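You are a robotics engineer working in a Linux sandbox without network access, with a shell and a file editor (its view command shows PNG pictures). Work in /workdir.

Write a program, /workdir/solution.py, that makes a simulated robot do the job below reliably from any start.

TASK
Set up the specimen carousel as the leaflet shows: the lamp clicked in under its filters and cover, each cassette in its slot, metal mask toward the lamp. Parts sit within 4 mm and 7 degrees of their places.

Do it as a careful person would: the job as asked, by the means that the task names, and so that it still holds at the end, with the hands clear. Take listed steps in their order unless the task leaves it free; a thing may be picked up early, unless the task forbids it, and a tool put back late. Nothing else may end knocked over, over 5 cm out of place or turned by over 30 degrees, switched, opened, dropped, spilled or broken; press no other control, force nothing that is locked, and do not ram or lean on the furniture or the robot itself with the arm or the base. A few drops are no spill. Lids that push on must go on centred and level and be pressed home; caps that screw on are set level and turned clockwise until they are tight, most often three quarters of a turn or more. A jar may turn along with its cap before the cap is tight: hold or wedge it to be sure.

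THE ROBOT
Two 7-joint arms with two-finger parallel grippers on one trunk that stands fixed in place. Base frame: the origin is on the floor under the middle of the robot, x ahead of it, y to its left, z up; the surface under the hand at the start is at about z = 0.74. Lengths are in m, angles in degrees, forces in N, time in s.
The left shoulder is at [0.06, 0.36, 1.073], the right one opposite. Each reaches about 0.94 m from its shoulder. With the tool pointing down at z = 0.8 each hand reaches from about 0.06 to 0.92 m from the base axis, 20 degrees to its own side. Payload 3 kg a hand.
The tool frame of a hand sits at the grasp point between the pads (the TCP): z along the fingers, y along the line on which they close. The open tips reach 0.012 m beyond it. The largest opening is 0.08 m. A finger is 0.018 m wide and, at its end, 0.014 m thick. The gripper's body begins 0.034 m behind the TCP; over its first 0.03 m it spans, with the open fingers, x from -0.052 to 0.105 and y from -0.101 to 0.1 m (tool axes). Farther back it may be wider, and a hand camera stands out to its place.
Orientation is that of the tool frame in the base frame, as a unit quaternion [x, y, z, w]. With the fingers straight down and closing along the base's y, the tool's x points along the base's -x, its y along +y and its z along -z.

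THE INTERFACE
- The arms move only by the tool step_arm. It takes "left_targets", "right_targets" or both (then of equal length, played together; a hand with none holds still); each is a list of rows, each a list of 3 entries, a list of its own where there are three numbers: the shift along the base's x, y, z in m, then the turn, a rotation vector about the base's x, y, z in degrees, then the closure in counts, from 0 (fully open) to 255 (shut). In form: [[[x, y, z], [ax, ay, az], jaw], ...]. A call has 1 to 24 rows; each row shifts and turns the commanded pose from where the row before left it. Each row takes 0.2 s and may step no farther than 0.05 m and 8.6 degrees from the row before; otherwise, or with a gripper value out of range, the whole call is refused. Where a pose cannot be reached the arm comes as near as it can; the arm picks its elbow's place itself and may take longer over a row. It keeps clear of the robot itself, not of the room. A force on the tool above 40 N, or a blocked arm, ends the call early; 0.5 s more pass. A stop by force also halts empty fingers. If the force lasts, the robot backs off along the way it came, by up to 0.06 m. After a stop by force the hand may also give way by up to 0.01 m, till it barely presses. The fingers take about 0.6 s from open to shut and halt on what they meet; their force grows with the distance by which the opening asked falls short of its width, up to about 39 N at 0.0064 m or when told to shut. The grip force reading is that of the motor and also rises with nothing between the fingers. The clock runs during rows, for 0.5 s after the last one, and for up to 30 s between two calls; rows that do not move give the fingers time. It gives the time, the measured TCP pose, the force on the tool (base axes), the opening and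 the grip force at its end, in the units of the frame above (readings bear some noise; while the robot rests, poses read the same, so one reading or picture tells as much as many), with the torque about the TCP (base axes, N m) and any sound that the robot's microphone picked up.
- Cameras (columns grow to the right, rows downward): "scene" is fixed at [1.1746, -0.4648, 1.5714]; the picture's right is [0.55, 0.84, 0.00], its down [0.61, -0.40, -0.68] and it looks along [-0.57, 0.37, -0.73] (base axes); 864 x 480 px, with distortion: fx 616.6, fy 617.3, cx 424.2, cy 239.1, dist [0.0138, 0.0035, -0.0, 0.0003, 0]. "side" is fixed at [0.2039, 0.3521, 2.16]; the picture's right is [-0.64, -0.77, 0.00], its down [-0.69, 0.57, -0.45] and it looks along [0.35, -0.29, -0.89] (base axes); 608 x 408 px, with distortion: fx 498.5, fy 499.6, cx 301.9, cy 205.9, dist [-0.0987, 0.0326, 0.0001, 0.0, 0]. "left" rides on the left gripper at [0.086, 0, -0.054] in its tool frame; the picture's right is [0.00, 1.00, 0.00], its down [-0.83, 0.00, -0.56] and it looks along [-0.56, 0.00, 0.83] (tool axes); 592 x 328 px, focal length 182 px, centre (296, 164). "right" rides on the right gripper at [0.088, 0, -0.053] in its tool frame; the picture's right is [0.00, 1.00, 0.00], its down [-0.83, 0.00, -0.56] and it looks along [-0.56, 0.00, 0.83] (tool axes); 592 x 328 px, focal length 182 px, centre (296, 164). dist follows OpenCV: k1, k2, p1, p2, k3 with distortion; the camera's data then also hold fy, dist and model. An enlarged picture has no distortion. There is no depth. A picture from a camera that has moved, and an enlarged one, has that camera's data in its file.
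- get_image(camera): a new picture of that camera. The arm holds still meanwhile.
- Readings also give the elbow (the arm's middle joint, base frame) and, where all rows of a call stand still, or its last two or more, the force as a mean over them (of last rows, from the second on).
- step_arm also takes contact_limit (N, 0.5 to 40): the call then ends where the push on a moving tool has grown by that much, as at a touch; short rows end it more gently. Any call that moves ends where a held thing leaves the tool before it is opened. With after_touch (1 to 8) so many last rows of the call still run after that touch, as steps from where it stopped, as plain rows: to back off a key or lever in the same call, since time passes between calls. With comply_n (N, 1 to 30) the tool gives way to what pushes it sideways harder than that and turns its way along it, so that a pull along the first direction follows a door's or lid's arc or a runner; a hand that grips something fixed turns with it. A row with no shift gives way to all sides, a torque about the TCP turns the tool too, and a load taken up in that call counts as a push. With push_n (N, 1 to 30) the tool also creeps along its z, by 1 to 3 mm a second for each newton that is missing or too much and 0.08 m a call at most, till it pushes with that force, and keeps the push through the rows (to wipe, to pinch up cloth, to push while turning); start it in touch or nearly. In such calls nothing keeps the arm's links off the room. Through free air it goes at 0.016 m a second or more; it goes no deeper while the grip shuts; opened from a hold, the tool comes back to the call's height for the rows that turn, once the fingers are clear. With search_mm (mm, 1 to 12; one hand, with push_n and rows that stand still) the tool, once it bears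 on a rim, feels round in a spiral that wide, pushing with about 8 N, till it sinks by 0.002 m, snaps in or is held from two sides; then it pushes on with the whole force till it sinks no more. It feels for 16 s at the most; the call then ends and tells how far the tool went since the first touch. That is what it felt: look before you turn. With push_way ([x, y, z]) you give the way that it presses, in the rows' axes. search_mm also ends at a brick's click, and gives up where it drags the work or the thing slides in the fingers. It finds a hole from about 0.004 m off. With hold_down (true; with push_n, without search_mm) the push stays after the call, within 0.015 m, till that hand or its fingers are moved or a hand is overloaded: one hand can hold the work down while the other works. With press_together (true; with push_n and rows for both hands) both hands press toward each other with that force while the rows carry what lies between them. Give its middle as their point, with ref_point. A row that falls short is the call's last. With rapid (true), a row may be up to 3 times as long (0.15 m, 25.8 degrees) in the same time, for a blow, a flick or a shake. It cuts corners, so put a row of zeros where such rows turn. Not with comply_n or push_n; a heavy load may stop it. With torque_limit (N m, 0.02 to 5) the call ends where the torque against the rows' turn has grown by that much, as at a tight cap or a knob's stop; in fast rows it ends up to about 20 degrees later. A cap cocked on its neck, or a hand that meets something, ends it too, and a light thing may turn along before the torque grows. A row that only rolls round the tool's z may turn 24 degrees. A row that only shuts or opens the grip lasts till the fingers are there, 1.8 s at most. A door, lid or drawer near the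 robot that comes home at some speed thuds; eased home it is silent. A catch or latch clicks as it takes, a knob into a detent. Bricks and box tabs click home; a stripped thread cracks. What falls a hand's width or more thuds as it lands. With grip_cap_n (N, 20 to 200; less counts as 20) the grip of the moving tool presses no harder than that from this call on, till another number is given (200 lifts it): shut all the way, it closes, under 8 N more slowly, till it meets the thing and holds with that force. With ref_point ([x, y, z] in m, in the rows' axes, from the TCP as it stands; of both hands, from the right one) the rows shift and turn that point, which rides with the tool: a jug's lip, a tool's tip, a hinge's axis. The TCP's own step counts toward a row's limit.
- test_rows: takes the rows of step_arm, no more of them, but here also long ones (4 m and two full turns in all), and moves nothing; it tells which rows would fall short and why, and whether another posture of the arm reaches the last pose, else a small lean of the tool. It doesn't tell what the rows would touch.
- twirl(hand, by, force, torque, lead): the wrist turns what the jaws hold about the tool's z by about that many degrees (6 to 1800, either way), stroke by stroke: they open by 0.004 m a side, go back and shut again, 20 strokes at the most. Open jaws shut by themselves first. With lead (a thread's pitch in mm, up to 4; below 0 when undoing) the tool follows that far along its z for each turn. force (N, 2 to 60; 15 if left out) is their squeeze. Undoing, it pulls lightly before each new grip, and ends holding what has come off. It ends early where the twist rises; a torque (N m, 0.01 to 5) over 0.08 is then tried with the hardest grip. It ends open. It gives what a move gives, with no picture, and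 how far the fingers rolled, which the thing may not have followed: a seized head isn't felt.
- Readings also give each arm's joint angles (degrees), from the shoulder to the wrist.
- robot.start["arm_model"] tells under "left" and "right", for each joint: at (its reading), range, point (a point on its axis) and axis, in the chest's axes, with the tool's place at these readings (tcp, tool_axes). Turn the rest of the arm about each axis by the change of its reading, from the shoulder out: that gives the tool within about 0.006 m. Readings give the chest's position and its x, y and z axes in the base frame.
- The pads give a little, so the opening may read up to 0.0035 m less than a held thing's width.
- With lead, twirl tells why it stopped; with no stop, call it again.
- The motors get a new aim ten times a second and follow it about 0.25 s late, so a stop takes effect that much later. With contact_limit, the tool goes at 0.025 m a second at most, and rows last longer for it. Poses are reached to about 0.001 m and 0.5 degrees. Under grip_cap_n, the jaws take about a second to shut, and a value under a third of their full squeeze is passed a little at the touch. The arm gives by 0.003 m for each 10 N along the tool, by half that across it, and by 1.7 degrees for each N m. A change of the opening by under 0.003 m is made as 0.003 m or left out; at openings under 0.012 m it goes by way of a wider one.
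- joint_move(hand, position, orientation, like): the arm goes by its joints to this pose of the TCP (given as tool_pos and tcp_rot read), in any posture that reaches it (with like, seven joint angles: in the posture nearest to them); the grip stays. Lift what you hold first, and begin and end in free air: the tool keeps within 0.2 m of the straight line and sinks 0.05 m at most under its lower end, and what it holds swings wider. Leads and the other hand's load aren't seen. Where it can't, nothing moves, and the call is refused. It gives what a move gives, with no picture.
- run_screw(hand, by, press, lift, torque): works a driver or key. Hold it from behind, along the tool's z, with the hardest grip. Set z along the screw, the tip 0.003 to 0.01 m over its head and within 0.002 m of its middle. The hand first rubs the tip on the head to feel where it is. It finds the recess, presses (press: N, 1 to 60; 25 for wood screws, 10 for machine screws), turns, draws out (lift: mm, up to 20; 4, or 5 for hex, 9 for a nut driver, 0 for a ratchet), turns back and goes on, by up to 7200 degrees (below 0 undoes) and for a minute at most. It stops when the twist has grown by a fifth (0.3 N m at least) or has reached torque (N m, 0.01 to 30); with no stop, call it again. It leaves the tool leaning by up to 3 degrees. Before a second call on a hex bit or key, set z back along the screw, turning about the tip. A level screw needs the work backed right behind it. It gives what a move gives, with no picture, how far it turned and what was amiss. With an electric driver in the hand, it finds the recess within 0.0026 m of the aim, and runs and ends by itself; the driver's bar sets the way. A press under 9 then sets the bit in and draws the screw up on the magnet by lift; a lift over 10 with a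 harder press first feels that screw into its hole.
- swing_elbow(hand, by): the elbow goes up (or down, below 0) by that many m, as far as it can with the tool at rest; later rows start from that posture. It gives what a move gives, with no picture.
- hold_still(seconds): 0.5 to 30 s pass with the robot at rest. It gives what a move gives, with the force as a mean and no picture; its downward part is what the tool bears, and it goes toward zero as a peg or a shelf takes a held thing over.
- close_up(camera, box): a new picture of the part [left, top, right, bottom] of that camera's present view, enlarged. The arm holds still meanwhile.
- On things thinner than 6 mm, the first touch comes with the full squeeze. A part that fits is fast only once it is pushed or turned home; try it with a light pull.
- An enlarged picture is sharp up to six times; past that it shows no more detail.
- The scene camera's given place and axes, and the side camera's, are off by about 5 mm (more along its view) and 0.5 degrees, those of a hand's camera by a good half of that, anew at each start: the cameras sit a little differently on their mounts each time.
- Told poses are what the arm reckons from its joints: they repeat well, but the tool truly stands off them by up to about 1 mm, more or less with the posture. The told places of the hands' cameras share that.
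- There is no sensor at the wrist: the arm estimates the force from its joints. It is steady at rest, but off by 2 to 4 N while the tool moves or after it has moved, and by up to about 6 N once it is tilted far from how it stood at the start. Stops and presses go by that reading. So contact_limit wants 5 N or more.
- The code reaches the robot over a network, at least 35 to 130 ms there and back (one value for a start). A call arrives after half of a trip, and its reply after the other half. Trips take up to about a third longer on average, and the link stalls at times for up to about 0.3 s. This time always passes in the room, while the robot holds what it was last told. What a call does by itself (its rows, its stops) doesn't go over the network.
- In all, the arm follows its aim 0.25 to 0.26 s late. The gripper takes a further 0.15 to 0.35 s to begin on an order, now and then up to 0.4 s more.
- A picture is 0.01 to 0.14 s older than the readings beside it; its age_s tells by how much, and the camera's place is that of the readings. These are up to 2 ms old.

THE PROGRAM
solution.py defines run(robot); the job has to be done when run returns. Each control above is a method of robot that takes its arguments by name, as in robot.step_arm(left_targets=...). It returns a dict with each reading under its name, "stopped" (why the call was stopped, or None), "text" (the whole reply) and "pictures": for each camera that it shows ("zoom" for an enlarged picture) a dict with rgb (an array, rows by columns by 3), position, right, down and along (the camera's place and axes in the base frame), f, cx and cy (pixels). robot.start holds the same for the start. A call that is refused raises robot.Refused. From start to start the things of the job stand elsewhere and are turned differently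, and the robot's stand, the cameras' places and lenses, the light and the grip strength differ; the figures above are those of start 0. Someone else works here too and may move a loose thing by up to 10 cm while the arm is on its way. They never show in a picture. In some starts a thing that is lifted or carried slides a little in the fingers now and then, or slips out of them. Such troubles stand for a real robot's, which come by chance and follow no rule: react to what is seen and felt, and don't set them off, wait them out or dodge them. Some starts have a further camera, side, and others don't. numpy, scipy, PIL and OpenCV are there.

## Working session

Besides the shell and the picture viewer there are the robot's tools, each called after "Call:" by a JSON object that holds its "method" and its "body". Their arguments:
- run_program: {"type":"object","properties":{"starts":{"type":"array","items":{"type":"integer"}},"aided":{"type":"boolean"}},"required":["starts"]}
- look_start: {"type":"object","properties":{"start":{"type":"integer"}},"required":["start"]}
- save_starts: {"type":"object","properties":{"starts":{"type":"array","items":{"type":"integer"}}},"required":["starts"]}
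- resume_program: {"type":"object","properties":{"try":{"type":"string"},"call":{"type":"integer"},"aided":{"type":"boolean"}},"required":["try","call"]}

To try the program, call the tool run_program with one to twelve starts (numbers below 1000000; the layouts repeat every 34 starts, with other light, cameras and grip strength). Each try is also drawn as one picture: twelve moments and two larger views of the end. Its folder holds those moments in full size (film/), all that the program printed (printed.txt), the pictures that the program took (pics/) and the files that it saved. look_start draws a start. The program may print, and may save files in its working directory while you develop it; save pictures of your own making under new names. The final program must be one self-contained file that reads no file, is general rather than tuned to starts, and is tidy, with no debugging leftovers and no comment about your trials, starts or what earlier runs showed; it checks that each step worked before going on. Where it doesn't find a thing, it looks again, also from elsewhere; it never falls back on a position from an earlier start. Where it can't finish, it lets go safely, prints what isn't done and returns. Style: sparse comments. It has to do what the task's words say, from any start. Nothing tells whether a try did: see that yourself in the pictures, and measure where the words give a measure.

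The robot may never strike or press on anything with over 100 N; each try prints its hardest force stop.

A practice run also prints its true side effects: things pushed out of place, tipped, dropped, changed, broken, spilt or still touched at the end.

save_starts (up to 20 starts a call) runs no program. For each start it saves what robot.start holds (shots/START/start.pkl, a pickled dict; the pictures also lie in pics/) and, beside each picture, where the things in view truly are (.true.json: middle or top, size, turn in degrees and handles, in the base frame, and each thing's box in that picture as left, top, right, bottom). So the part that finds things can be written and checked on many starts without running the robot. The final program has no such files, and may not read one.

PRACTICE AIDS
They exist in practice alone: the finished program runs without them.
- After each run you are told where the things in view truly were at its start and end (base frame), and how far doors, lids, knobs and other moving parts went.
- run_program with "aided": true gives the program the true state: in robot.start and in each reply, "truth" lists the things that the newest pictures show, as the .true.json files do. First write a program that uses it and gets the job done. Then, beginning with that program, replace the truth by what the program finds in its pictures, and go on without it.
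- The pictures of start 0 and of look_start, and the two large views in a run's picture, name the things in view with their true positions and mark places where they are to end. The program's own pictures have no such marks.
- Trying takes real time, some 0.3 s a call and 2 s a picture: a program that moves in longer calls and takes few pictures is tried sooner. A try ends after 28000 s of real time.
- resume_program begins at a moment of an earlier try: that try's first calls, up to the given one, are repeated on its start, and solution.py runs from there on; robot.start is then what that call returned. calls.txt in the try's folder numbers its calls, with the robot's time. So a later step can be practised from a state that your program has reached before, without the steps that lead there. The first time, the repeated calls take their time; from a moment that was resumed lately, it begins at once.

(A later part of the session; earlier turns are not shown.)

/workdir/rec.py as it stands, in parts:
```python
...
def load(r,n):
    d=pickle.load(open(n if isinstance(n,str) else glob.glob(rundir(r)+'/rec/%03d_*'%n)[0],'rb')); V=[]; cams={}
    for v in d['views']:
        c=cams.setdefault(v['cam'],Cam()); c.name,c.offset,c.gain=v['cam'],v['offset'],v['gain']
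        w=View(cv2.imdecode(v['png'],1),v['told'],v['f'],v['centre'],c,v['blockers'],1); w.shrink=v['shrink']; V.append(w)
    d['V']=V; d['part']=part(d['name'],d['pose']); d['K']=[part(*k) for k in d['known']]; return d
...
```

Call:
{"method": "run_program", "body": {"starts": [142,144,148,150,153,155,157,166,168,143,158,154], "aided": true}}

```text
start 142: the program ran to its end; ended at 1020 s after 862 calls; force stops 0; side effects: none; picture: runs/044_start142/film.png
truly, at the start (base frame, m): specimen carousel middle [0.531, 0.118, 0.769], turned 83.0 degrees; panel cassette middle [0.571, -0.172, 0.762], turned 38.0 degrees; swatch cassette middle [0.657, -0.155, 0.768], turned -70.0 degrees; swatch cassette middle [0.579, -0.081, 0.765], turned 79.0 degrees; swatch cassette middle [0.718, -0.259, 0.764], turned -11.0 degrees; swatch cassette middle [0.58, -0.16, 0.767], turned 160.0 degrees; swatch cassette middle [0.582, -0.062, 0.754], turned 41.0 degrees; swatch cassette middle [0.664, -0.24, 0.752], turned 178.0 degrees; swatch cassette middle [0.718, -0.123, 0.758], turned 83.0 degrees; swatch cassette middle [0.567, -0.254, 0.761], turned 4.0 degrees; narrow filter middle [0.618, 0.319, 0.792], turned -163.0 degrees; wide filter middle [0.417, 0.321, 0.796], turned 85.0 degrees; lamp cover middle [0.691, 0.34, 0.759], turned 134.0 degrees; xenon lamp middle [0.672, 0.411, 0.791], turned -91.0 degrees; parts tray middle [0.635, -0.16, 0.75], turned -90.0 degrees; parts tray middle [0.641, 0.356, 0.749], turned -91.0 degrees
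truly, at the end (base frame, m): specimen carousel middle [0.531, 0.118, 0.769], turned 83.0 degrees; panel cassette middle [0.603, 0.136, 0.83], turned -77.0 degrees; swatch cassette middle [0.575, 0.179, 0.83], turned -37.0 degrees; swatch cassette middle [0.525, 0.194, 0.83], turned 3.0 degrees; swatch cassette middle [0.478, 0.174, 0.83], turned 43.0 degrees; swatch cassette middle [0.455, 0.127, 0.83], turned 83.0 degrees; swatch cassette middle [0.466, 0.076, 0.83], turned 123.0 degrees; swatch cassette middle [0.507, 0.043, 0.83], turned 163.0 degrees; swatch cassette middle [0.559, 0.049, 0.83], turned -157.0 degrees; swatch cassette middle [0.597, 0.085, 0.83], turned -117.0 degrees; narrow filter middle [0.53, 0.119, 0.829], turned 177.0 degrees; wide filter middle [0.53, 0.118, 0.831], turned 54.0 degrees; lamp cover middle [0.53, 0.118, 0.893], turned 107.0 degrees; xenon lamp middle [0.53, 0.118, 0.83], turned -137.0 degrees
sim 1020 real 1082 cpu 117 troubles 2 ALL IN PLACE

start 144: the program ran to its end; ended at 982 s after 790 calls; force stops 0; side effects: none; picture: runs/044_start144/film.png
truly, at the start (base frame, m): specimen carousel middle [0.663, -0.052, 0.769], turned -107.0 degrees; panel cassette middle [0.87, -0.265, 0.745], turned -122.0 degrees; swatch cassette middle [0.574, -0.254, 0.754], turned -178.0 degrees; swatch cassette middle [0.637, -0.299, 0.751], turned 16.0 degrees; swatch cassette middle [0.72, -0.398, 0.753], turned -19.0 degrees; swatch cassette middle [0.668, -0.251, 0.76], turned 8.0 degrees; swatch cassette middle [0.717, -0.391, 0.765], turned 63.0 degrees; swatch cassette middle [0.748, -0.34, 0.762], turned 26.0 degrees; swatch cassette middle [0.709, -0.276, 0.76], turned -6.0 degrees; swatch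 cassette middle [0.571, -0.378, 0.755], turned 178.0 degrees; narrow filter middle [0.744, 0.109, 0.792], turned 70.0 degrees; wide filter middle [0.462, 0.176, 0.796], turned -107.0 degrees; lamp cover middle [0.774, 0.242, 0.759], turned -9.0 degrees; xenon lamp middle [0.717, 0.251, 0.791], turned -90.0 degrees; parts tray middle [0.687, 0.196, 0.749], turned -90.0 degrees; leaflet middle [0.945, 0.284, 0.873], turned -90.0 degrees
truly, at the end (base frame, m): specimen carousel middle [0.663, -0.052, 0.769], turned -107.0 degrees; panel cassette middle [0.587, -0.057, 0.83], turned 93.0 degrees; swatch cassette middle [0.61, -0.105, 0.83], turned 133.0 degrees; swatch cassette middle [0.656, -0.128, 0.83], turned 173.0 degrees; swatch cassette middle [0.706, -0.116, 0.83], turned -147.0 degrees; swatch cassette middle [0.737, -0.075, 0.83], turned -107.0 degrees; swatch cassette middle [0.734, -0.023, 0.83], turned -67.0 degrees; swatch cassette middle [0.699, 0.014, 0.83], turned -27.0 degrees; swatch cassette middle [0.648, 0.018, 0.83], turned 13.0 degrees; swatch cassette middle [0.606, -0.009, 0.83], turned 53.0 degrees; narrow filter middle [0.666, -0.053, 0.829], turned 62.0 degrees; wide filter middle [0.665, -0.053, 0.831], turned -168.0 degrees; lamp cover middle [0.665, -0.052, 0.893], turned -26.0 degrees; xenon lamp middle [0.665, -0.053, 0.83], turned -113.0 degrees
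sim 982 real 1020 cpu 112 troubles 0 OFF: pink 3.7mm 3deg, teal 3.2mm 3deg

start 148: the program ran to its end; ended at 943 s after 761 calls; force stops 0; side effects: none; picture: runs/044_start148/film.png
truly, at the start (base frame, m): specimen carousel middle [0.674, 0.105, 0.769], turned -89.0 degrees; panel cassette middle [0.56, -0.067, 0.756], turned 165.0 degrees; swatch cassette middle [0.58, -0.251, 0.759], turned -172.0 degrees; swatch cassette middle [0.776, -0.027, 0.752], turned -91.0 degrees; swatch cassette middle [0.856, -0.088, 0.751], turned 87.0 degrees; swatch cassette middle [0.789, -0.197, 0.759], turned -86.0 degrees; swatch cassette middle [0.652, -0.234, 0.753], turned -171.0 degrees; swatch cassette middle [0.733, -0.119, 0.751], turned -13.0 degrees; swatch cassette middle [0.54, -0.181, 0.752], turned -4.0 degrees; swatch cassette middle [0.461, -0.323, 0.746], turned -100.0 degrees; narrow filter middle [0.767, 0.452, 0.792], turned 5.0 degrees; wide filter middle [0.651, 0.412, 0.801], turned 37.0 degrees; lamp cover middle [0.705, 0.335, 0.759], turned -89.0 degrees; xenon lamp middle [0.713, 0.456, 0.791], turned -88.0 degrees; parts tray middle [0.685, -0.16, 0.75], turned -90.0 degrees; teal t-shirt middle [0.729, -0.396, 0.77], its own corners (two of the hem, then the upper outer ends) [[0.74, -0.428, 0.749], [0.747, -0.402, 0.741], [0.815, -0.338, 0.741], [0.629, -0.423, 0.742]], the middle of its top edge [0.712, -0.352, 0.742], 22% lying open
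truly, at the end (base frame, m): specimen carousel middle [0.674, 0.105, 0.769], turned -89.0 degrees; panel cassette middle [0.605, 0.077, 0.83], turned 111.0 degrees; swatch cassette middle [0.639, 0.038, 0.83], turned 152.0 degrees; swatch cassette middle [0.691, 0.03, 0.83], turned -169.0 degrees; swatch cassette middle [0.734, 0.057, 0.83], turned -129.0 degrees; swatch cassette middle [0.751, 0.107, 0.83], turned -89.0 degrees; swatch cassette middle [0.732, 0.154, 0.83], turned -49.0 degrees; swatch cassette middle [0.687, 0.179, 0.83], turned -9.0 degrees; swatch cassette middle [0.636, 0.169, 0.83], turned 31.0 degrees; swatch cassette middle [0.604, 0.129, 0.83], turned 71.0 degrees; narrow filter middle [0.676, 0.104, 0.829], turned -25.0 degrees; wide filter middle [0.675, 0.105, 0.831], turned -18.0 degrees; lamp cover middle [0.675, 0.106, 0.893], turned -106.0 degrees
sim 943 real 978 cpu 114 troubles 0 ALL IN PLACE

start 150: the program ran to its end; ended at 988 s after 831 calls; force stops 0; side effects: none; picture: runs/044_start150/film.png
truly, at the start (base frame, m): specimen carousel middle [0.663, 0.005, 0.769], turned -2.0 degrees; panel cassette middle [0.738, -0.224, 0.759], turned 106.0 degrees; swatch cassette middle [0.741, -0.15, 0.766], turned -62.0 degrees; swatch cassette middle [0.684, -0.321, 0.753], turned 171.0 degrees; swatch cassette middle [0.903, -0.331, 0.751], turned -110.0 degrees; swatch cassette middle [0.76, -0.156, 0.755], turned -132.0 degrees; swatch cassette middle [0.885, -0.128, 0.75], turned 75.0 degrees; swatch cassette middle [0.849, -0.261, 0.76], turned 79.0 degrees; swatch cassette middle [0.773, -0.349, 0.754], turned 170.0 degrees; swatch cassette middle [0.616, -0.363, 0.756], turned 19.0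 degrees; narrow filter middle [0.658, 0.162, 0.792], turned 57.0 degrees; wide filter middle [0.515, 0.253, 0.796], turned -171.0 degrees; lamp cover middle [0.812, 0.17, 0.759], turned -60.0 degrees; xenon lamp middle [0.765, 0.305, 0.791], turned -90.0 degrees; parts tray middle [0.735, 0.25, 0.749], turned -90.0 degrees; parts tray middle [0.735, -0.26, 0.75], turned -90.0 degrees
truly, at the end (base frame, m): specimen carousel middle [0.663, 0.005, 0.769], turned -2.0 degrees; panel cassette middle [0.686, -0.066, 0.83], turned -162.0 degrees; swatch cassette middle [0.727, -0.034, 0.83], turned -122.0 degrees; swatch cassette middle [0.738, 0.017, 0.83], turned -82.0 degrees; swatch cassette middle [0.713, 0.063, 0.83], turned -42.0 degrees; swatch cassette middle [0.665, 0.082, 0.83], turned -2.0 degrees; swatch cassette middle [0.616, 0.066, 0.83], turned 38.0 degrees; swatch cassette middle [0.588, 0.022, 0.83], turned 78.0 degrees; swatch cassette middle [0.596, -0.029, 0.83], turned 118.0 degrees; swatch cassette middle [0.635, -0.065, 0.83], turned 158.0 degrees; narrow filter middle [0.663, 0.007, 0.829], turned 57.0 degrees; wide filter middle [0.663, 0.006, 0.831], turned 175.0 degrees; lamp cover middle [0.662, 0.005, 0.893], turned -50.0 degrees; xenon lamp middle [0.663, 0.006, 0.83], turned -106.0 degrees
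sim 988 real 1052 cpu 122 troubles 0 ALL IN PLACE

start 153: the program ran to its end; ended at 923 s after 747 calls; force stops 1, the hardest at 40 N; side effects: none; picture: runs/044_start153/film.png
truly, at the start (base frame, m): specimen carousel middle [0.648, 0.091, 0.769], turned -100.0 degrees; panel cassette middle [0.577, -0.102, 0.756], turned -180.0 degrees; swatch cassette middle [0.619, -0.195, 0.781], turned -27.0 degrees; swatch cassette middle [0.649, -0.124, 0.766], turned -2.0 degrees; swatch cassette middle [0.738, -0.168, 0.761], turned -10.0 degrees; swatch cassette middle [0.601, -0.198, 0.765], turned -113.0 degrees; swatch cassette middle [0.684, -0.286, 0.756], turned 58.0 degrees; swatch cassette middle [0.805, -0.121, 0.755], turned -166.0 degrees; swatch cassette middle [0.698, -0.229, 0.766], turned 44.0 degrees; swatch cassette middle [0.483, -0.203, 0.746], turned 32.0 degrees; narrow filter middle [0.798, 0.418, 0.792], turned -157.0 degrees; wide filter middle [0.607, 0.326, 0.801], turned -3.0 degrees; lamp cover middle [0.747, 0.484, 0.754], turned -8.0 degrees; xenon lamp middle [0.72, 0.385, 0.791], turned -90.0 degrees; parts tray middle [0.689, 0.33, 0.749], turned -90.0 degrees; parts tray middle [0.685, -0.16, 0.75], turned -90.0 degrees
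truly, at the end (base frame, m): specimen carousel middle [0.648, 0.091, 0.769], turned -100.0 degrees; panel cassette middle [0.575, 0.078, 0.83], turned 100.0 degrees; swatch cassette middle [0.601, 0.033, 0.83], turned 140.0 degrees; swatch cassette middle [0.65, 0.015, 0.83], turned -180.0 degrees; swatch cassette middle [0.698, 0.033, 0.83], turned -140.0 degrees; swatch cassette middle [0.724, 0.078, 0.83], turned -100.0 degrees; swatch cassette middle [0.716, 0.128, 0.83], turned -60.0 degrees; swatch cassette middle [0.676, 0.162, 0.83], turned -20.0 degrees; swatch cassette middle [0.624, 0.162, 0.83], turned 20.0 degrees; swatch cassette middle [0.585, 0.129, 0.83], turned 60.0 degrees; narrow filter middle [0.65, 0.091, 0.829], turned 171.0 degrees; wide filter middle [0.65, 0.091, 0.831], turned -40.0 degrees; lamp cover middle [0.651, 0.091, 0.893], turned -51.0 degrees; xenon lamp middle [0.65, 0.091, 0.83], turned -117.0 degrees
sim 923 real 957 cpu 106 troubles 2 ALL IN PLACE

start 155: the program ran to its end; ended at 1156 s after 1011 calls; force stops 0; side effects: none; picture: runs/044_start155/film.png
truly, at the start (base frame, m): specimen carousel middle [0.666, 0.019, 0.769], turned -90.0 degrees; panel cassette middle [0.49, -0.209, 0.753], turned -150.0 degrees; swatch cassette middle [0.573, -0.288, 0.762], turned -16.0 degrees; swatch cassette middle [0.8, -0.234, 0.752], turned -101.0 degrees; swatch cassette middle [0.734, -0.324, 0.764], turned 28.0 degrees; swatch cassette middle [0.686, -0.21, 0.758], turned 107.0 degrees; swatch cassette middle [0.635, -0.299, 0.756], turned -86.0 degrees; swatch cassette middle [0.49, -0.287, 0.753], turned 44.0 degrees; swatch cassette middle [0.64, -0.177, 0.764], turned -65.0 degrees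; swatch cassette middle [0.516, -0.399, 0.753], turned 21.0 degrees; narrow filter middle [0.556, 0.163, 0.792], turned -163.0 degrees; wide filter middle [0.449, 0.243, 0.796], turned -37.0 degrees; lamp cover middle [0.703, 0.215, 0.759], turned 124.0 degrees; xenon lamp middle [0.665, 0.305, 0.791], turned -90.0 degrees; parts tray middle [0.635, -0.26, 0.75], turned -90.0 degrees; parts tray middle [0.635, 0.25, 0.749], turned -90.0 degrees
truly, at the end (base frame, m): specimen carousel middle [0.666, 0.019, 0.769], turned -90.0 degrees; panel cassette middle [0.596, -0.007, 0.83], turned 110.0 degrees; swatch cassette middle [0.63, -0.047, 0.83], turned 150.0 degrees; swatch cassette middle [0.681, -0.056, 0.83], turned -170.0 degrees; swatch cassette middle [0.726, -0.03, 0.83], turned -130.0 degrees; swatch cassette middle [0.743, 0.019, 0.83], turned -90.0 degrees; swatch cassette middle [0.727, 0.07, 0.83], turned -50.0 degrees; swatch cassette middle [0.681, 0.094, 0.83], turned -10.0 degrees; swatch cassette middle [0.629, 0.085, 0.83], turned 30.0 degrees; swatch cassette middle [0.596, 0.045, 0.83], turned 70.0 degrees; narrow filter middle [0.668, 0.019, 0.829], turned -180.0 degrees; wide filter middle [0.668, 0.019, 0.831], turned -98.0 degrees; lamp cover middle [0.669, 0.019, 0.893], turned 130.0 degrees; xenon lamp middle [0.668, 0.019, 0.83], turned -107.0 degrees
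sim 1156 real 1154 cpu 147 troubles 2 ALL IN PLACE

start 157: the program ran to its end; ended at 1000 s after 778 calls; force stops 0; side effects: none; picture: runs/044_start157/film.png
truly, at the start (base frame, m): specimen carousel middle [0.669, 0.013, 0.769], turned 2.0 degrees; panel cassette middle [0.608, -0.272, 0.761], turned 54.0 degrees; swatch cassette middle [0.59, -0.34, 0.753], turned -167.0 degrees; swatch cassette middle [0.667, -0.314, 0.751], turned 3.0 degrees; swatch cassette middle [0.8, -0.373, 0.746], turned -31.0 degrees; swatch cassette middle [0.494, -0.226, 0.753], turned -166.0 degrees; swatch cassette middle [0.68, -0.178, 0.753], turned 23.0 degrees; swatch cassette middle [0.788, -0.131, 0.751], turned -54.0 degrees; swatch cassette middle [0.557, -0.239, 0.764], turned 158.0 degrees; swatch cassette middle [0.487, -0.304, 0.753], turned -85.0 degrees; narrow filter middle [0.596, 0.19, 0.792], turned 159.0 degrees; wide filter middle [0.592, 0.279, 0.801], turned 17.0 degrees; lamp cover middle [0.733, 0.329, 0.759], turned -65.0 degrees; xenon lamp middle [0.657, 0.307, 0.791], turned -96.0 degrees; parts tray middle [0.635, -0.26, 0.75], turned -90.0 degrees; parts tray middle [0.621, 0.256, 0.749], turned -96.0 degrees
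truly, at the end (base frame, m): specimen carousel middle [0.669, 0.013, 0.769], turned 2.0 degrees; panel cassette middle [0.698, -0.056, 0.83], turned -158.0 degrees; swatch cassette middle [0.736, -0.021, 0.83], turned -118.0 degrees; swatch cassette middle [0.743, 0.03, 0.83], turned -78.0 degrees; swatch cassette middle [0.716, 0.074, 0.83], turned -38.0 degrees; swatch cassette middle [0.667, 0.091, 0.83], turned 2.0 degrees; swatch cassette middle [0.619, 0.071, 0.83], turned 42.0 degrees; swatch cassette middle [0.594, 0.025, 0.83], turned 82.0 degrees; swatch cassette middle [0.605, -0.026, 0.83], turned 122.0 degrees; swatch cassette middle [0.646, -0.057, 0.83], turned 162.0 degrees; narrow filter middle [0.67, 0.015, 0.829], turned 167.0 degrees; wide filter middle [0.67, 0.015, 0.831], turned -21.0 degrees; lamp cover middle [0.67, 0.015, 0.893], turned -93.0 degrees; xenon lamp middle [0.669, 0.015, 0.83], turned -100.0 degrees
sim 1000 real 987 cpu 119 troubles 1 ALL IN PLACE

start 166: the program ran to its end; ended at 911 s after 739 calls; force stops 0; side effects: none; picture: runs/044_start166/film.png
truly, at the start (base frame, m): specimen carousel middle [0.718, -0.094, 0.769], turned 101.0 degrees; panel cassette middle [0.474, 0.113, 0.754], turned -139.0 degrees; swatch cassette middle [0.463, 0.248, 0.75], turned -170.0 degrees; swatch cassette middle [0.707, 0.192, 0.759], turned 83.0 degrees; swatch cassette middle [0.513, 0.195, 0.761], turned -59.0 degrees; swatch cassette middle [0.445, 0.148, 0.763], turned -64.0 degrees; swatch cassette middle [0.569, 0.307, 0.763], turned 179.0 degrees; swatch cassette middle [0.571, 0.147, 0.751], turned 14.0 degrees; swatch cassette middle [0.436, 0.05, 0.75], turned -85.0 degrees; swatch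 cassette middle [0.829, 0.232, 0.746], turned -169.0 degrees; narrow filter middle [0.612, -0.315, 0.792], turned 141.0 degrees; wide filter middle [0.698, -0.408, 0.801], turned 95.0 degrees; lamp cover middle [0.508, -0.303, 0.759], turned 92.0 degrees; xenon lamp middle [0.593, -0.416, 0.791], turned 95.0 degrees; teal t-shirt middle [0.571, 0.399, 0.768], its own corners (two of the hem, then the upper outer ends) [[0.559, 0.432, 0.747], [0.553, 0.406, 0.741], [0.485, 0.337, 0.741], [0.672, 0.423, 0.741]], the middle of its top edge [0.588, 0.354, 0.741], 22% lying open; parts tray middle [0.615, 0.16, 0.75], turned 90.0 degrees
truly, at the end (base frame, m): specimen carousel middle [0.718, -0.094, 0.769], turned 101.0 degrees; panel cassette middle [0.782, -0.055, 0.83], turned -60.0 degrees; swatch cassette middle [0.742, -0.022, 0.83], turned -19.0 degrees; swatch cassette middle [0.69, -0.023, 0.83], turned 21.0 degrees; swatch cassette middle [0.651, -0.057, 0.83], turned 61.0 degrees; swatch cassette middle [0.642, -0.108, 0.83], turned 101.0 degrees; swatch cassette middle [0.669, -0.152, 0.83], turned 141.0 degrees; swatch cassette middle [0.717, -0.17, 0.83], turned -179.0 degrees; swatch cassette middle [0.766, -0.152, 0.83], turned -139.0 degrees; swatch cassette middle [0.791, -0.107, 0.83], turned -99.0 degrees; narrow filter middle [0.716, -0.094, 0.829], turned 140.0 degrees; wide filter middle [0.717, -0.094, 0.831], turned 138.0 degrees; lamp cover middle [0.717, -0.094, 0.893], turned 160.0 degrees; leaflet middle [0.357, -0.35, 0.873], turned 90.0 degrees
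sim 910 real 929 cpu 94 troubles 0 ALL IN PLACE

start 168: the program ran to its end; ended at 1102 s after 884 calls; force stops 0; side effects: none; picture: runs/044_start168/film.png
truly, at the start (base frame, m): specimen carousel middle [0.617, -0.113, 0.769], turned 84.0 degrees; panel cassette middle [0.776, 0.084, 0.751], turned -92.0 degrees; swatch cassette middle [0.465, 0.21, 0.753], turned -118.0 degrees; swatch cassette middle [0.661, 0.069, 0.753], turned -13.0 degrees; swatch cassette middle [0.502, 0.317, 0.756], turned 3.0 degrees; swatch cassette middle [0.595, 0.2, 0.762], turned 67.0 degrees; swatch cassette middle [0.582, 0.214, 0.751], turned 9.0 degrees; swatch cassette middle [0.588, 0.256, 0.762], turned 76.0 degrees; swatch cassette middle [0.54, 0.149, 0.763], turned 72.0 degrees; swatch cassette middle [0.76, 0.353, 0.746], turned 68.0 degrees; narrow filter middle [0.609, -0.277, 0.792], turned 160.0 degrees; wide filter middle [0.783, -0.363, 0.796], turned 15.0 degrees; lamp cover middle [0.508, -0.309, 0.759], turned 5.0 degrees; xenon lamp middle [0.574, -0.411, 0.791], turned 91.0 degrees; teal t-shirt middle [0.572, 0.398, 0.769], its own corners (two of the hem, then the upper outer ends) [[0.56, 0.428, 0.748], [0.554, 0.402, 0.741], [0.485, 0.338, 0.741], [0.672, 0.423, 0.742]], the middle of its top edge [0.588, 0.352, 0.742], 22% lying open; parts tray middle [0.603, -0.356, 0.749], turned 91.0 degrees
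truly, at the end (base frame, m): specimen carousel middle [0.617, -0.113, 0.769], turned 84.0 degrees; panel cassette middle [0.689, -0.095, 0.83], turned -76.0 degrees; swatch cassette middle [0.66, -0.052, 0.83], turned -36.0 degrees; swatch cassette middle [0.61, -0.038, 0.83], turned 4.0 degrees; swatch cassette middle [0.563, -0.059, 0.83], turned 44.0 degrees; swatch cassette middle [0.54, -0.105, 0.83], turned 84.0 degrees; swatch cassette middle [0.552, -0.155, 0.83], turned 124.0 degrees; swatch cassette middle [0.594, -0.186, 0.83], turned 164.0 degrees; swatch cassette middle [0.646, -0.182, 0.83], turned -156.0 degrees; swatch cassette middle [0.684, -0.146, 0.83], turned -116.0 degrees; narrow filter middle [0.615, -0.113, 0.829], turned -170.0 degrees; wide filter middle [0.616, -0.114, 0.831], turned 13.0 degrees; lamp cover middle [0.616, -0.114, 0.893], turned 15.0 degrees; leaflet middle [0.36, -0.405, 0.873], turned 90.0 degrees
sim 1102 real 1194 cpu 180 troubles 7 ALL IN PLACE

start 143: the program ran to its end; ended at 1312 s after 1092 calls; force stops 0; side effects: gs tee was pushed out of place; picture: runs/044_start143/film.png
truly, at the start (base frame, m): specimen carousel middle [0.638, 0.089, 0.769], turned 12.0 degrees; panel cassette middle [0.772, -0.121, 0.759], turned 71.0 degrees; swatch cassette middle [0.776, -0.187, 0.754], turned 32.0 degrees; swatch cassette middle [0.562, -0.103, 0.764], turned -173.0 degrees; swatch cassette middle [0.662, -0.278, 0.757], turned 1.0 degrees; swatch cassette middle [0.59, -0.206, 0.751], turned -160.0 degrees; swatch cassette middle [0.483, -0.137, 0.752], turned 119.0 degrees; swatch cassette middle [0.669, -0.241, 0.76], turned -9.0 degrees; swatch cassette middle [0.643, -0.124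, 0.757], turned -84.0 degrees; swatch cassette middle [0.538, -0.294, 0.754], turned -46.0 degrees; narrow filter middle [0.669, 0.345, 0.792], turned -111.0 degrees; wide filter middle [0.535, 0.386, 0.801], turned -87.0 degrees; lamp cover middle [0.716, 0.265, 0.759], turned 38.0 degrees; xenon lamp middle [0.639, 0.392, 0.791], turned -87.0 degrees; parts tray middle [0.635, -0.16, 0.75], turned -90.0 degrees; teal t-shirt middle [0.679, -0.396, 0.771], its own corners (two of the hem, then the upper outer ends) [[0.69, -0.428, 0.749], [0.697, -0.402, 0.741], [0.764, -0.337, 0.741], [0.579, -0.423, 0.742]], the middle of its top edge [0.661, -0.352, 0.742], 22% lying open
truly, at the end (base frame, m): specimen carousel middle [0.638, 0.089, 0.769], turned 12.0 degrees; panel cassette middle [0.677, 0.026, 0.83], turned -148.0 degrees; swatch cassette middle [0.71, 0.067, 0.83], turned -108.0 degrees; swatch cassette middle [0.708, 0.119, 0.83], turned -68.0 degrees; swatch cassette middle [0.674, 0.157, 0.83], turned -28.0 degrees; swatch cassette middle [0.623, 0.165, 0.83], turned 11.0 degrees; swatch cassette middle [0.578, 0.137, 0.83], turned 52.0 degrees; swatch cassette middle [0.562, 0.088, 0.83], turned 92.0 degrees; swatch cassette middle [0.582, 0.04, 0.83], turned 132.0 degrees; swatch cassette middle [0.627, 0.015, 0.83], turned 172.0 degrees; narrow filter middle [0.638, 0.09, 0.829], turned -125.0 degrees; wide filter middle [0.638, 0.09, 0.831], turned -87.0 degrees; lamp cover middle [0.638, 0.09, 0.893], turned 10.0 degrees
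sim 1312 real 1637 cpu 182 troubles 4 ALL IN PLACE

start 158: the program ran to its end; ended at 1094 s after 946 calls; force stops 0; side effects: none; picture: runs/044_start158/film.png
truly, at the start (base frame, m): specimen carousel middle [0.558, 0.053, 0.769], turned 13.0 degrees; panel cassette middle [0.677, -0.299, 0.754], turned 176.0 degrees; swatch cassette middle [0.623, -0.155, 0.767], turned -89.0 degrees; swatch cassette middle [0.601, -0.334, 0.756], turned -8.0 degrees; swatch cassette middle [0.676, -0.278, 0.763], turned -160.0 degrees; swatch cassette middle [0.726, -0.079, 0.753], turned -100.0 degrees; swatch cassette middle [0.779, -0.194, 0.754], turned 139.0 degrees; swatch cassette middle [0.576, -0.153, 0.759], turned -179.0 degrees; swatch cassette middle [0.636, -0.225, 0.768], turned 16.0 degrees; swatch cassette middle [0.415, -0.355, 0.746], turned 89.0 degrees; narrow filter middle [0.626, 0.232, 0.792], turned 102.0 degrees; wide filter middle [0.542, 0.36, 0.801], turned -91.0 degrees; lamp cover middle [0.718, 0.375, 0.759], turned 8.0 degrees; xenon lamp middle [0.647, 0.357, 0.791], turned -91.0 degrees; parts tray middle [0.635, -0.21, 0.75], turned -90.0 degrees; teal t-shirt middle [0.679, -0.446, 0.77], its own corners (two of the hem, then the upper outer ends) [[0.69, -0.478, 0.749], [0.697, -0.452, 0.741], [0.765, -0.388, 0.741], [0.579, -0.473, 0.742]], the middle of its top edge [0.662, -0.403, 0.742], 21% lying open
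truly, at the end (base frame, m): specimen carousel middle [0.558, 0.053, 0.769], turned 13.0 degrees; panel cassette middle [0.599, -0.009, 0.83], turned -147.0 degrees; swatch cassette middle [0.63, 0.032, 0.83], turned -107.0 degrees; swatch cassette middle [0.628, 0.083, 0.83], turned -67.0 degrees; swatch cassette middle [0.593, 0.121, 0.83], turned -27.0 degrees; swatch cassette middle [0.541, 0.128, 0.83], turned 13.0 degrees; swatch cassette middle [0.498, 0.1, 0.83], turned 53.0 degrees; swatch cassette middle [0.483, 0.05, 0.83], turned 93.0 degrees; swatch cassette middle [0.502, 0.003, 0.83], turned 133.0 degrees; swatch cassette middle [0.548, -0.021, 0.83], turned 173.0 degrees; narrow filter middle [0.558, 0.055, 0.829], turned 99.0 degrees; wide filter middle [0.558, 0.054, 0.831], turned -104.0 degrees; lamp cover middle [0.559, 0.054, 0.893], turned -53.0 degrees; xenon lamp middle [0.558, 0.054, 0.83], turned -129.0 degrees
sim 1094 real 1165 cpu 153 troubles 4 ALL IN PLACE

start 154: the program ran to its end; ended at 1061 s after 916 calls; force stops 0; side effects: none; picture: runs/044_start154/film.png
truly, at the start (base frame, m): specimen carousel middle [0.663, 0.158, 0.769], turned -97.0 degrees; panel cassette middle [0.58, -0.015, 0.754], turned 30.0 degrees; swatch cassette middle [0.655, -0.106, 0.763], turned -140.0 degrees; swatch cassette middle [0.681, -0.032, 0.753], turned -14.0 degrees; swatch cassette middle [0.674, -0.145, 0.751], turned -1.0 degrees; swatch cassette middle [0.669, -0.248, 0.755], turned 139.0 degrees; swatch cassette middle [0.781, -0.113, 0.753], turned -48.0 degrees; swatch cassette middle [0.78, 0.013, 0.751], turned 59.0 degrees; swatch cassette middle [0.59, -0.118, 0.751], turned 16.0 degrees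; swatch cassette middle [0.434, -0.201, 0.746], turned 32.0 degrees; narrow filter middle [0.714, 0.451, 0.792], turned 33.0 degrees; wide filter middle [0.463, 0.39, 0.796], turned -134.0 degrees; lamp cover middle [0.656, 0.38, 0.759], turned -68.0 degrees; xenon lamp middle [0.657, 0.452, 0.791], turned -95.0 degrees; parts tray middle [0.635, -0.11, 0.75], turned -90.0 degrees; parts tray middle [0.623, 0.4, 0.749], turned -95.0 degrees
truly, at the end (base frame, m): specimen carousel middle [0.663, 0.158, 0.769], turned -97.0 degrees; panel cassette middle [0.591, 0.141, 0.83], turned 103.0 degrees; swatch cassette middle [0.618, 0.097, 0.83], turned 143.0 degrees; swatch cassette middle [0.669, 0.083, 0.83], turned -177.0 degrees; swatch cassette middle [0.716, 0.103, 0.83], turned -137.0 degrees; swatch cassette middle [0.739, 0.15, 0.83], turned -97.0 degrees; swatch cassette middle [0.728, 0.2, 0.83], turned -57.0 degrees; swatch cassette middle [0.686, 0.231, 0.83], turned -17.0 degrees; swatch cassette middle [0.634, 0.228, 0.83], turned 23.0 degrees; swatch cassette middle [0.597, 0.193, 0.83], turned 63.0 degrees; narrow filter middle [0.664, 0.158, 0.829], turned 33.0 degrees; wide filter middle [0.665, 0.158, 0.831], turned -120.0 degrees; lamp cover middle [0.665, 0.158, 0.893], turned -56.0 degrees
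sim 1060 real 1115 cpu 160 troubles 5 ALL IN PLACE
```

```bash
cd /workdir; grep -E "MOVE|!!|PUSH|stock|put_down|trails|False|REFUSED|left the tool|look_for|way_out" runs/044_start143/log.txt | cut -c1-130 | sed -n '6,70p'; echo; grep -B7 -A4 -E "force.*(40|limit)|too (high|much)|!!" runs/044_start153/log.txt | cut -c1-190 | head -50
```

```text
 224.9 MOVE #197 green cassette []
 282.5 MOVE #243 red cassette []
 282.5 MOVE #243 black cassette ['red cassette']
 310.4   put_down True
 348.0 stock  cloth 21
 411.8 MOVE #359 black cassette []
 475.2 MOVE #407 orange cassette []
 517.7    #441 joint_move stopped (left hand): the held thing left the tool; the commanded pose is now the measured  ['heard: thud
 518.9 !! the orange cassette slipped out of the left hand
 519.9 MOVE #443 orange cassette []
 536.6 stock  cloth 21
 607.2 MOVE #529 purple cassette []
 649.6    #563 joint_move stopped (left hand): the held thing left the tool; the commanded pose is now the measured  ['heard: thud
 650.7 !! the purple cassette slipped out of the left hand
 651.7 MOVE #565 purple cassette []
 679.9 stock  cloth 21
 743.5 MOVE #651 yellow cassette []
 743.5 MOVE #651 blue cassette ['yellow cassette']
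 772.4   put_down True
 786.9     way_out [0. 0. 3.] [12.   0.2  0. ]
 795.9     trails_cloth True
 808.9     trails_cloth True
 820.0     trails_cloth True
 853.6     trails_cloth False
 901.0 MOVE #751 teal cassette []
 919.4 stock  cloth 25
 919.4     look_for teal cassette off 2 mm 2 deg roll -10 err [-0.4  0.1 -0.7] tilt 96.5/96 yaw -0.3 rack [ 635.9 -159.9  750.3]
 966.9 !! the fingers have cloth along with the teal cassette
 970.6 MOVE #798 teal cassette []
 989.9 stock  cloth 26
 989.9     look_for teal cassette off 4 mm 2 deg roll -11 err [-0.1  0.3 -0.6] tilt 96.8/96 yaw 0.4 rack [ 635.5 -159.   750.4]
1027.4 !! the fingers have cloth along with the teal cassette
1031.1 MOVE #849 teal cassette []
1056.1 stock  cloth 26
1056.1     look_for teal cassette off 5 mm 5 deg roll -15 err [-0.8  0.4 -0.7] tilt 96.7/96 yaw 0.3 rack [ 634.9 -158.5  750.4]
1076.8     way_out [0. 0. 3.] [-31.8  38.6   0. ]
1087.3     trails_cloth False
1133.2 MOVE #943 pink cassette []
1150.3 stock  cloth 31
1229.2 MOVE #1032 blue cassette []
1311.7 !! The carousel is set up.

 140.3     line_up [   0.     0.4 -120.4] 0.6 deg carousel s0.73 q0.51/0.51 n381 -0.0001
 146.0   13 sight_load narrow s0.24 q0.26/0.26 n171 moved 0.3 0.1 err [-0.7 -1.4  1.3] tilt 0.2/1 
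 146.0     line_up [ -0.3  -0.2 -23.4] 0.2 deg carousel s0.73 q0.54/0.54 n339 0.0004
 147.2   14 sight_load narrow s0.25 q0.26/0.26 n172 moved 0.4 0.1 err [-0.7 -0.8  2.1] tilt 0.2/1 
 147.2     line_up [  0.6   0.3 -21.3] 0.2 deg carousel s0.73 q0.55/0.55 n333 0.0003
 149.8    #139 step_arm stopped in row 4 (left hand): the force on the tool changed by as much as was asked; the c [] [array([-0.7,  2.1,  0.4])]
 149.8     pressed, to go [ 0.8  0.4 17.5]
 152.5 !! the narrow filter didn't go in
 152.5 MOVE #140 narrow filter []
 152.5   15 sight_load narrow s0.44 q0.27/0.27 n172 moved 0.2 0.1 err [-0.6 -0.9  2.1] tilt 0.3/1 
 152.5     line_up [  -0.3   -0.1 -121.7] 0.4 deg carousel s0.74 q0.49/0.49 n381 -0.0001
 158.5   16 sight_load narrow s0.24 q0.26/0.26 n172 moved 0.4 0.2 err [-0.7 -1.5  2.1] tilt 0.3/1 
--
 364.6   56 gauge red s0.49 q0.37/0.37 n202 moved 0.2 0.6 err [-0.1  0.8 -0. ] tilt 0.3/0 yaw -0.7 
 364.6 MOVE #304 black cassette []
 374.4   57 sight black s0.74 q0.56/0.56 n202 moved 1.2 2.0 err [-0.7 -0.4  1.6] tilt 91.0/90 yaw -0.3 
 374.4   58 recheck purple s0.49 q0.44/0.44 n155 moved 7.6 2.4 err [ 2.4 -7.8 -3.9] tilt 101.9/102 yaw -0.1 
 377.1   59 sight black s0.74 q0.63/0.63 n202 moved 0.5 0.4 err [-0.6 -0.7  1.3] tilt 91.2/90 yaw -0.1 
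 377.1   close_on #313 left black cassette cost 5.5 w 38 open 49 tip [-2.7  0.5 32. ] z [-9.8  1.7 -0. ]
 381.1   60 sight black s0.85 q0.63/0.57 n391 moved 0.4 0.2 err [-0.4 -1.1  1.2] tilt 91.3/90 yaw -0.1 
 385.0    #318 step_arm stopped in row 1 (left hand): the force on the tool passed its limit at 40 N (the readings [] [array([-1.4,  0.2,  0.3])]
 385.0     grasp left 32.5/37.5 False
 385.0 !! the fingers missed the black cassette
 388.5 MOVE #320 black cassette []
 391.4   61 sight black s0.74 q0.66/0.66 n203 moved 2.8 0.8 err [ 0.1 -0.3  1.6] tilt 90.9/90 yaw -0.3 
 391.4   close_on #324 left black cassette cost 4.6 w 38 open 49 tip [-2.7  0.5 50. ] z [-9.8  1.7 -0. ]
 395.1   62 sight black s0.86 q0.65/0.60 n403 moved 0.4 0.2 err [ 0.4 -0.6  1.5] tilt 91.0/90 yaw -0.3 
--
 915.5   148 gauge orange s0.50 q0.34/0.28 n694 moved 0.2 0.3 err [-0.5 -0.   0.1] tilt 0.2/0 yaw 0.0 
 915.5   149 gauge purple s0.57 q0.38/0.30 n680 moved 0.6 0.3 err [ 0.4 -0.6 -0.3] tilt 0.0/0 yaw 0.1 
 915.5   150 gauge yellow s0.66 q0.39/0.39 n691 moved 0.2 0.2 err [-0.  -0.8 -0.1] tilt 0.2/0 yaw -0.3 
 915.5   151 gauge teal s0.70 q0.34/0.33 n778 moved 0.7 0.3 err [-0.5  0.2 -0.4] tilt 0.3/0 yaw -0.3 
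 915.5   152 gauge pink s0.66 q0.37/0.38 n720 moved 0.4 0.1 err [-0.3 -0.1 -0.3] tilt 0.1/0 yaw -0.2 
 915.5   153 gauge blue s0.61 q0.33/0.19 n693 moved 0.4 0.4 err [-0.1 -0.2 -0.4] tilt 0.4/0 yaw -0.4 
 915.5   154 gauge cover s0.25 q0.66/0.57 n356 moved 0.9 0.6 err [-0.6 -0.2 -0.1] tilt 0.6/0 
 922.9 !! The carousel is set up.
 922.9 ALL IN PLACE
```

```bash
cd /workdir && grep -E "gauge (pink|teal|blue)|REVIEW|pressed|MOVE" runs/044_start144/log.txt | cut -c1-150 | tail -22; for s in 142 155 157 168 158 154; do echo == $s; grep "!!" runs/044_start$s/log.txt | cut -c1-90; done
```

```text
 438.9 MOVE #367 black cassette []
 509.3     pressed, to go [0.5 0.2 0. ]
 512.9 MOVE #418 orange cassette []
 512.9 MOVE #418 blue cassette ['orange cassette']
 603.9     pressed, to go [0.9 0.1 0.2]
 608.0 MOVE #490 purple cassette []
 669.6     pressed, to go [ 1.   0.  -0.4]
 674.7 MOVE #538 yellow cassette []
 746.5     pressed, to go [ 0.5 -0.7  0.6]
 750.7 MOVE #593 teal cassette []
 838.4     pressed, to go [ 0.4 -0.3 -0.1]
 841.8   124 gauge teal s0.57 q0.52/0.52 n203 moved 1.7 3.2 err [ 0.6  1.1 -0.2] tilt 3.2/3 yaw 0.3 
 841.8 MOVE #683 pink cassette []
 895.6     pressed, to go [0.3 0.3 0.4]
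 898.9   134 gauge pink s0.30 q0.52/0.52 n202 moved 2.4 3.2 err [-0.1  0.1  0.1] tilt 3.2/3 yaw 0.4 
 898.9 MOVE #730 blue cassette []
 957.0     pressed, to go [0.1 0.1 0.4]
 960.4   144 gauge blue s0.50 q0.49/0.49 n202 moved 0.5 0.4 err [ 0.6  1.8 -0.2] tilt 0.4/0 yaw 0.5 
 960.4 REVIEW #776
 974.7   151 gauge teal s0.65 q0.36/0.32 n718 moved 2.6 2.8 err [ 0.3  0.4 -0.2] tilt 2.8/3 yaw 0.3 
 974.7   152 gauge pink s0.63 q0.36/0.39 n712 moved 2.5 3.1 err [0.4 1.  0.1] tilt 3.0/3 yaw 0.6 
 974.7   153 gauge blue s0.57 q0.34/0.20 n665 moved 0.5 0.3 err [ 0.4  1.  -0.2] tilt 0.3/0 yaw 0.2 
== 142
 156.1 !! the narrow filter didn't go in
 907.6 !! the blue cassette slipped out of the left hand
1020.1 !! The carousel is set up.
== 155
 199.2 !! the cover isn't where it was
 579.5 !! the orange cassette slipped out of the right hand
1156.3 !! The carousel is set up.
== 157
 830.0 !! the teal cassette didn't go in
 999.8 !! The carousel is set up.
== 168
 677.7 !! no clear way for the left arm
 684.8 !! no clear way for the left arm
 690.5 !! no clear way for the left arm
 694.7 !! no clear way for the left arm
 699.6 !! no clear way for the left arm
 769.1 !! the teal cassette slipped out of the left hand
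 931.9 !! the pink cassette slipped out of the left hand
1102.0 !! The carousel is set up.
== 158
 333.1 !! the blue cassette slipped out of the right hand
 515.5 !! the black cassette slipped out of the right hand
 954.4 !! the blue cassette slipped out of the left hand
 996.0 !! the fingers missed the blue cassette
1093.7 !! The carousel is set up.
== 154
 111.0 !! the blue cassette slipped out of the left hand
 160.9 !! the narrow filter slipped out of the left hand
 288.6 !! the cover isn't where it was
 358.1 !! the red cassette slipped out of the right hand
 706.3 !! the yellow cassette slipped out of the right hand
1060.4 !! The carousel is set up.
```

```bash
cd /workdir && cat > t_cloth.py <<'E'
import sys,glob,pickle,numpy as np
for r in sys.argv[1:]:
    last=None; print(r)
    for f in sorted(glob.glob('runs/%s/rec/[0-9]*.pkl'%r)):
        d=pickle.load(open(f,'rb'))
        for t in d['truth']:
            if 'shirt' in t['name']:
                c=np.array(t['centre'])
                if last is None: first=c; print('  ',{k:v for k,v in t.items() if k!='box'})
                if last is None or np.abs(c-last).max()>0.003: print('  ',f.split('/')[-1][:-4],c,((c-first)*1e3).round(),'%.0f'%(np.linalg.norm(c-first)*1e3),t.get('yaw')); last=c
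E
python3 t_cloth.py 044_start143 042_start109 040_start109; grep -n -B12 -A3 "no clear way" runs/044_start168/log.txt | cut -c1-200 | head -60
```

```text
044_start143
   {'name': 'teal t-shirt', 'centre': [0.679, -0.396, 0.771], 'corners': [[0.629, -0.303, 0.741], [0.602, -0.495, 0.758], [0.7, -0.486, 0.813], [0.783, -0.325, 0.742]], 'top_z': 0.84, 'own_corners': [[0.69, -0.428, 0.749], [0.697, -0.402, 0.741], [0.764, -0.337, 0.741], [0.579, -0.423, 0.742]], 'lies_open': 0.22, 'neck': [0.661, -0.352, 0.742]}
   030_sight_green [ 0.679 -0.396  0.771] [0. 0. 0.] 0 None
   109_sight_load_yellow [ 0.655 -0.388  0.762] [-24.   8.  -9.] 27 None
   126_sight_load_teal [ 0.652 -0.387  0.76 ] [-27.   9. -11.] 31 None
042_start109
   {'name': 'teal t-shirt', 'centre': [0.679, -0.396, 0.771], 'corners': [[0.629, -0.303, 0.741], [0.602, -0.495, 0.758], [0.7, -0.486, 0.813], [0.783, -0.325, 0.742]], 'top_z': 0.84, 'own_corners': [[0.69, -0.428, 0.749], [0.697, -0.402, 0.741], [0.764, -0.337, 0.741], [0.579, -0.423, 0.742]], 'lies_open': 0.22, 'neck': [0.661, -0.352, 0.742]}
   001_sight_blue [ 0.679 -0.396  0.771] [0. 0. 0.] 0 None
   008_sight_load_yellow [ 0.668 -0.385  0.764] [-11.  11.  -7.] 17 None
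040_start109
   {'name': 'teal t-shirt', 'centre': [0.679, -0.396, 0.771], 'corners': [[0.629, -0.303, 0.741], [0.602, -0.495, 0.758], [0.7, -0.486, 0.813], [0.783, -0.325, 0.742]], 'top_z': 0.84, 'own_corners': [[0.69, -0.428, 0.749], [0.697, -0.402, 0.741], [0.764, -0.337, 0.741], [0.579, -0.423, 0.742]], 'lies_open': 0.22, 'neck': [0.661, -0.352, 0.742]}
   030_sight_green [ 0.679 -0.396  0.771] [0. 0. 0.] 0 None
   098_sight_load_yellow [ 0.661 -0.387  0.762] [-18.   9.  -9.] 22 None
   108_sight_load_teal [ 0.658 -0.385  0.766] [-21.  11.  -5.] 24 None
   109_sight_load_teal [ 0.445 -0.171  0.77 ] [-234.  225.   -1.] 325 None
   111_sight_load_teal [ 0.446 -0.168  0.759] [-233.  228.  -12.] 326 None
192- 637.7     line_up [ -0.2   0.3 -24.3] 0.3 deg carousel s0.24 q0.48/0.48 n234 0.0003
193- 638.8   97 sight_load purple s0.61 q0.61/0.61 n174 moved 0.5 0.5 err [0.1 0.1 0. ] tilt 0.9/1 yaw 0.5 
194- 638.8     line_up [  0.3  -0.6 -20.7] 0.7 deg carousel s0.23 q0.43/0.43 n226 0.0003
195- 643.3    #514 step_arm stopped in row 14 (left hand): the force on the tool changed by as much as was asked; the  [] [array([-0.4, -0.2,  2.1])]
196- 643.3     pressed, to go [ 0.2 -0.3 -0.1]
197- 646.6   98 gauge purple s0.59 q0.51/0.51 n202 moved 0.7 0.3 err [ 0.3 -0.1  0. ] tilt 0.2/0 yaw -0.2 
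198- 646.6 MOVE #518 yellow cassette []
199- 656.6   99 sight yellow s0.73 q0.65/0.65 n212 moved 1.6 0.4 err [ 1.5 -0.5  0.6] tilt 90.2/89 yaw -0.3 
200- 656.6   close_on #524 right yellow cassette cost 0.9 w 38 open 51 tip [-3.5  0.  23. ] z [-10.   0.  -0.]
201- 660.8   100 sight yellow s0.85 q0.66/0.62 n396 moved 0.6 0.2 err [1.4 0.  0.5] tilt 90.2/89 yaw -0.3 
202- 665.1     grasp right 37.1/37.5 True
203- 665.1     way_out [ 0.  0. 20.] [-24.   -1.1   0. ]
204: 677.7 !! no clear way for the left arm
205: 684.8 !! no clear way for the left arm
206: 690.5 !! no clear way for the left arm
207: 694.7 !! no clear way for the left arm
208: 699.6 !! no clear way for the left arm
209- 699.6     trails_cloth False
210- 699.6   101 sight_load yellow s0.66 q0.49/0.49 n177 moved 0.9 1.1 err [ 1.2 -0.3  0.8] tilt 89.3/89 yaw 0.6 
211- 715.9   102 sight_load yellow s0.54 q0.51/0.39 n364 moved 2.4 0.2 err [0.9 1.3 0.6] tilt 44.7/45 yaw -0.3 
```

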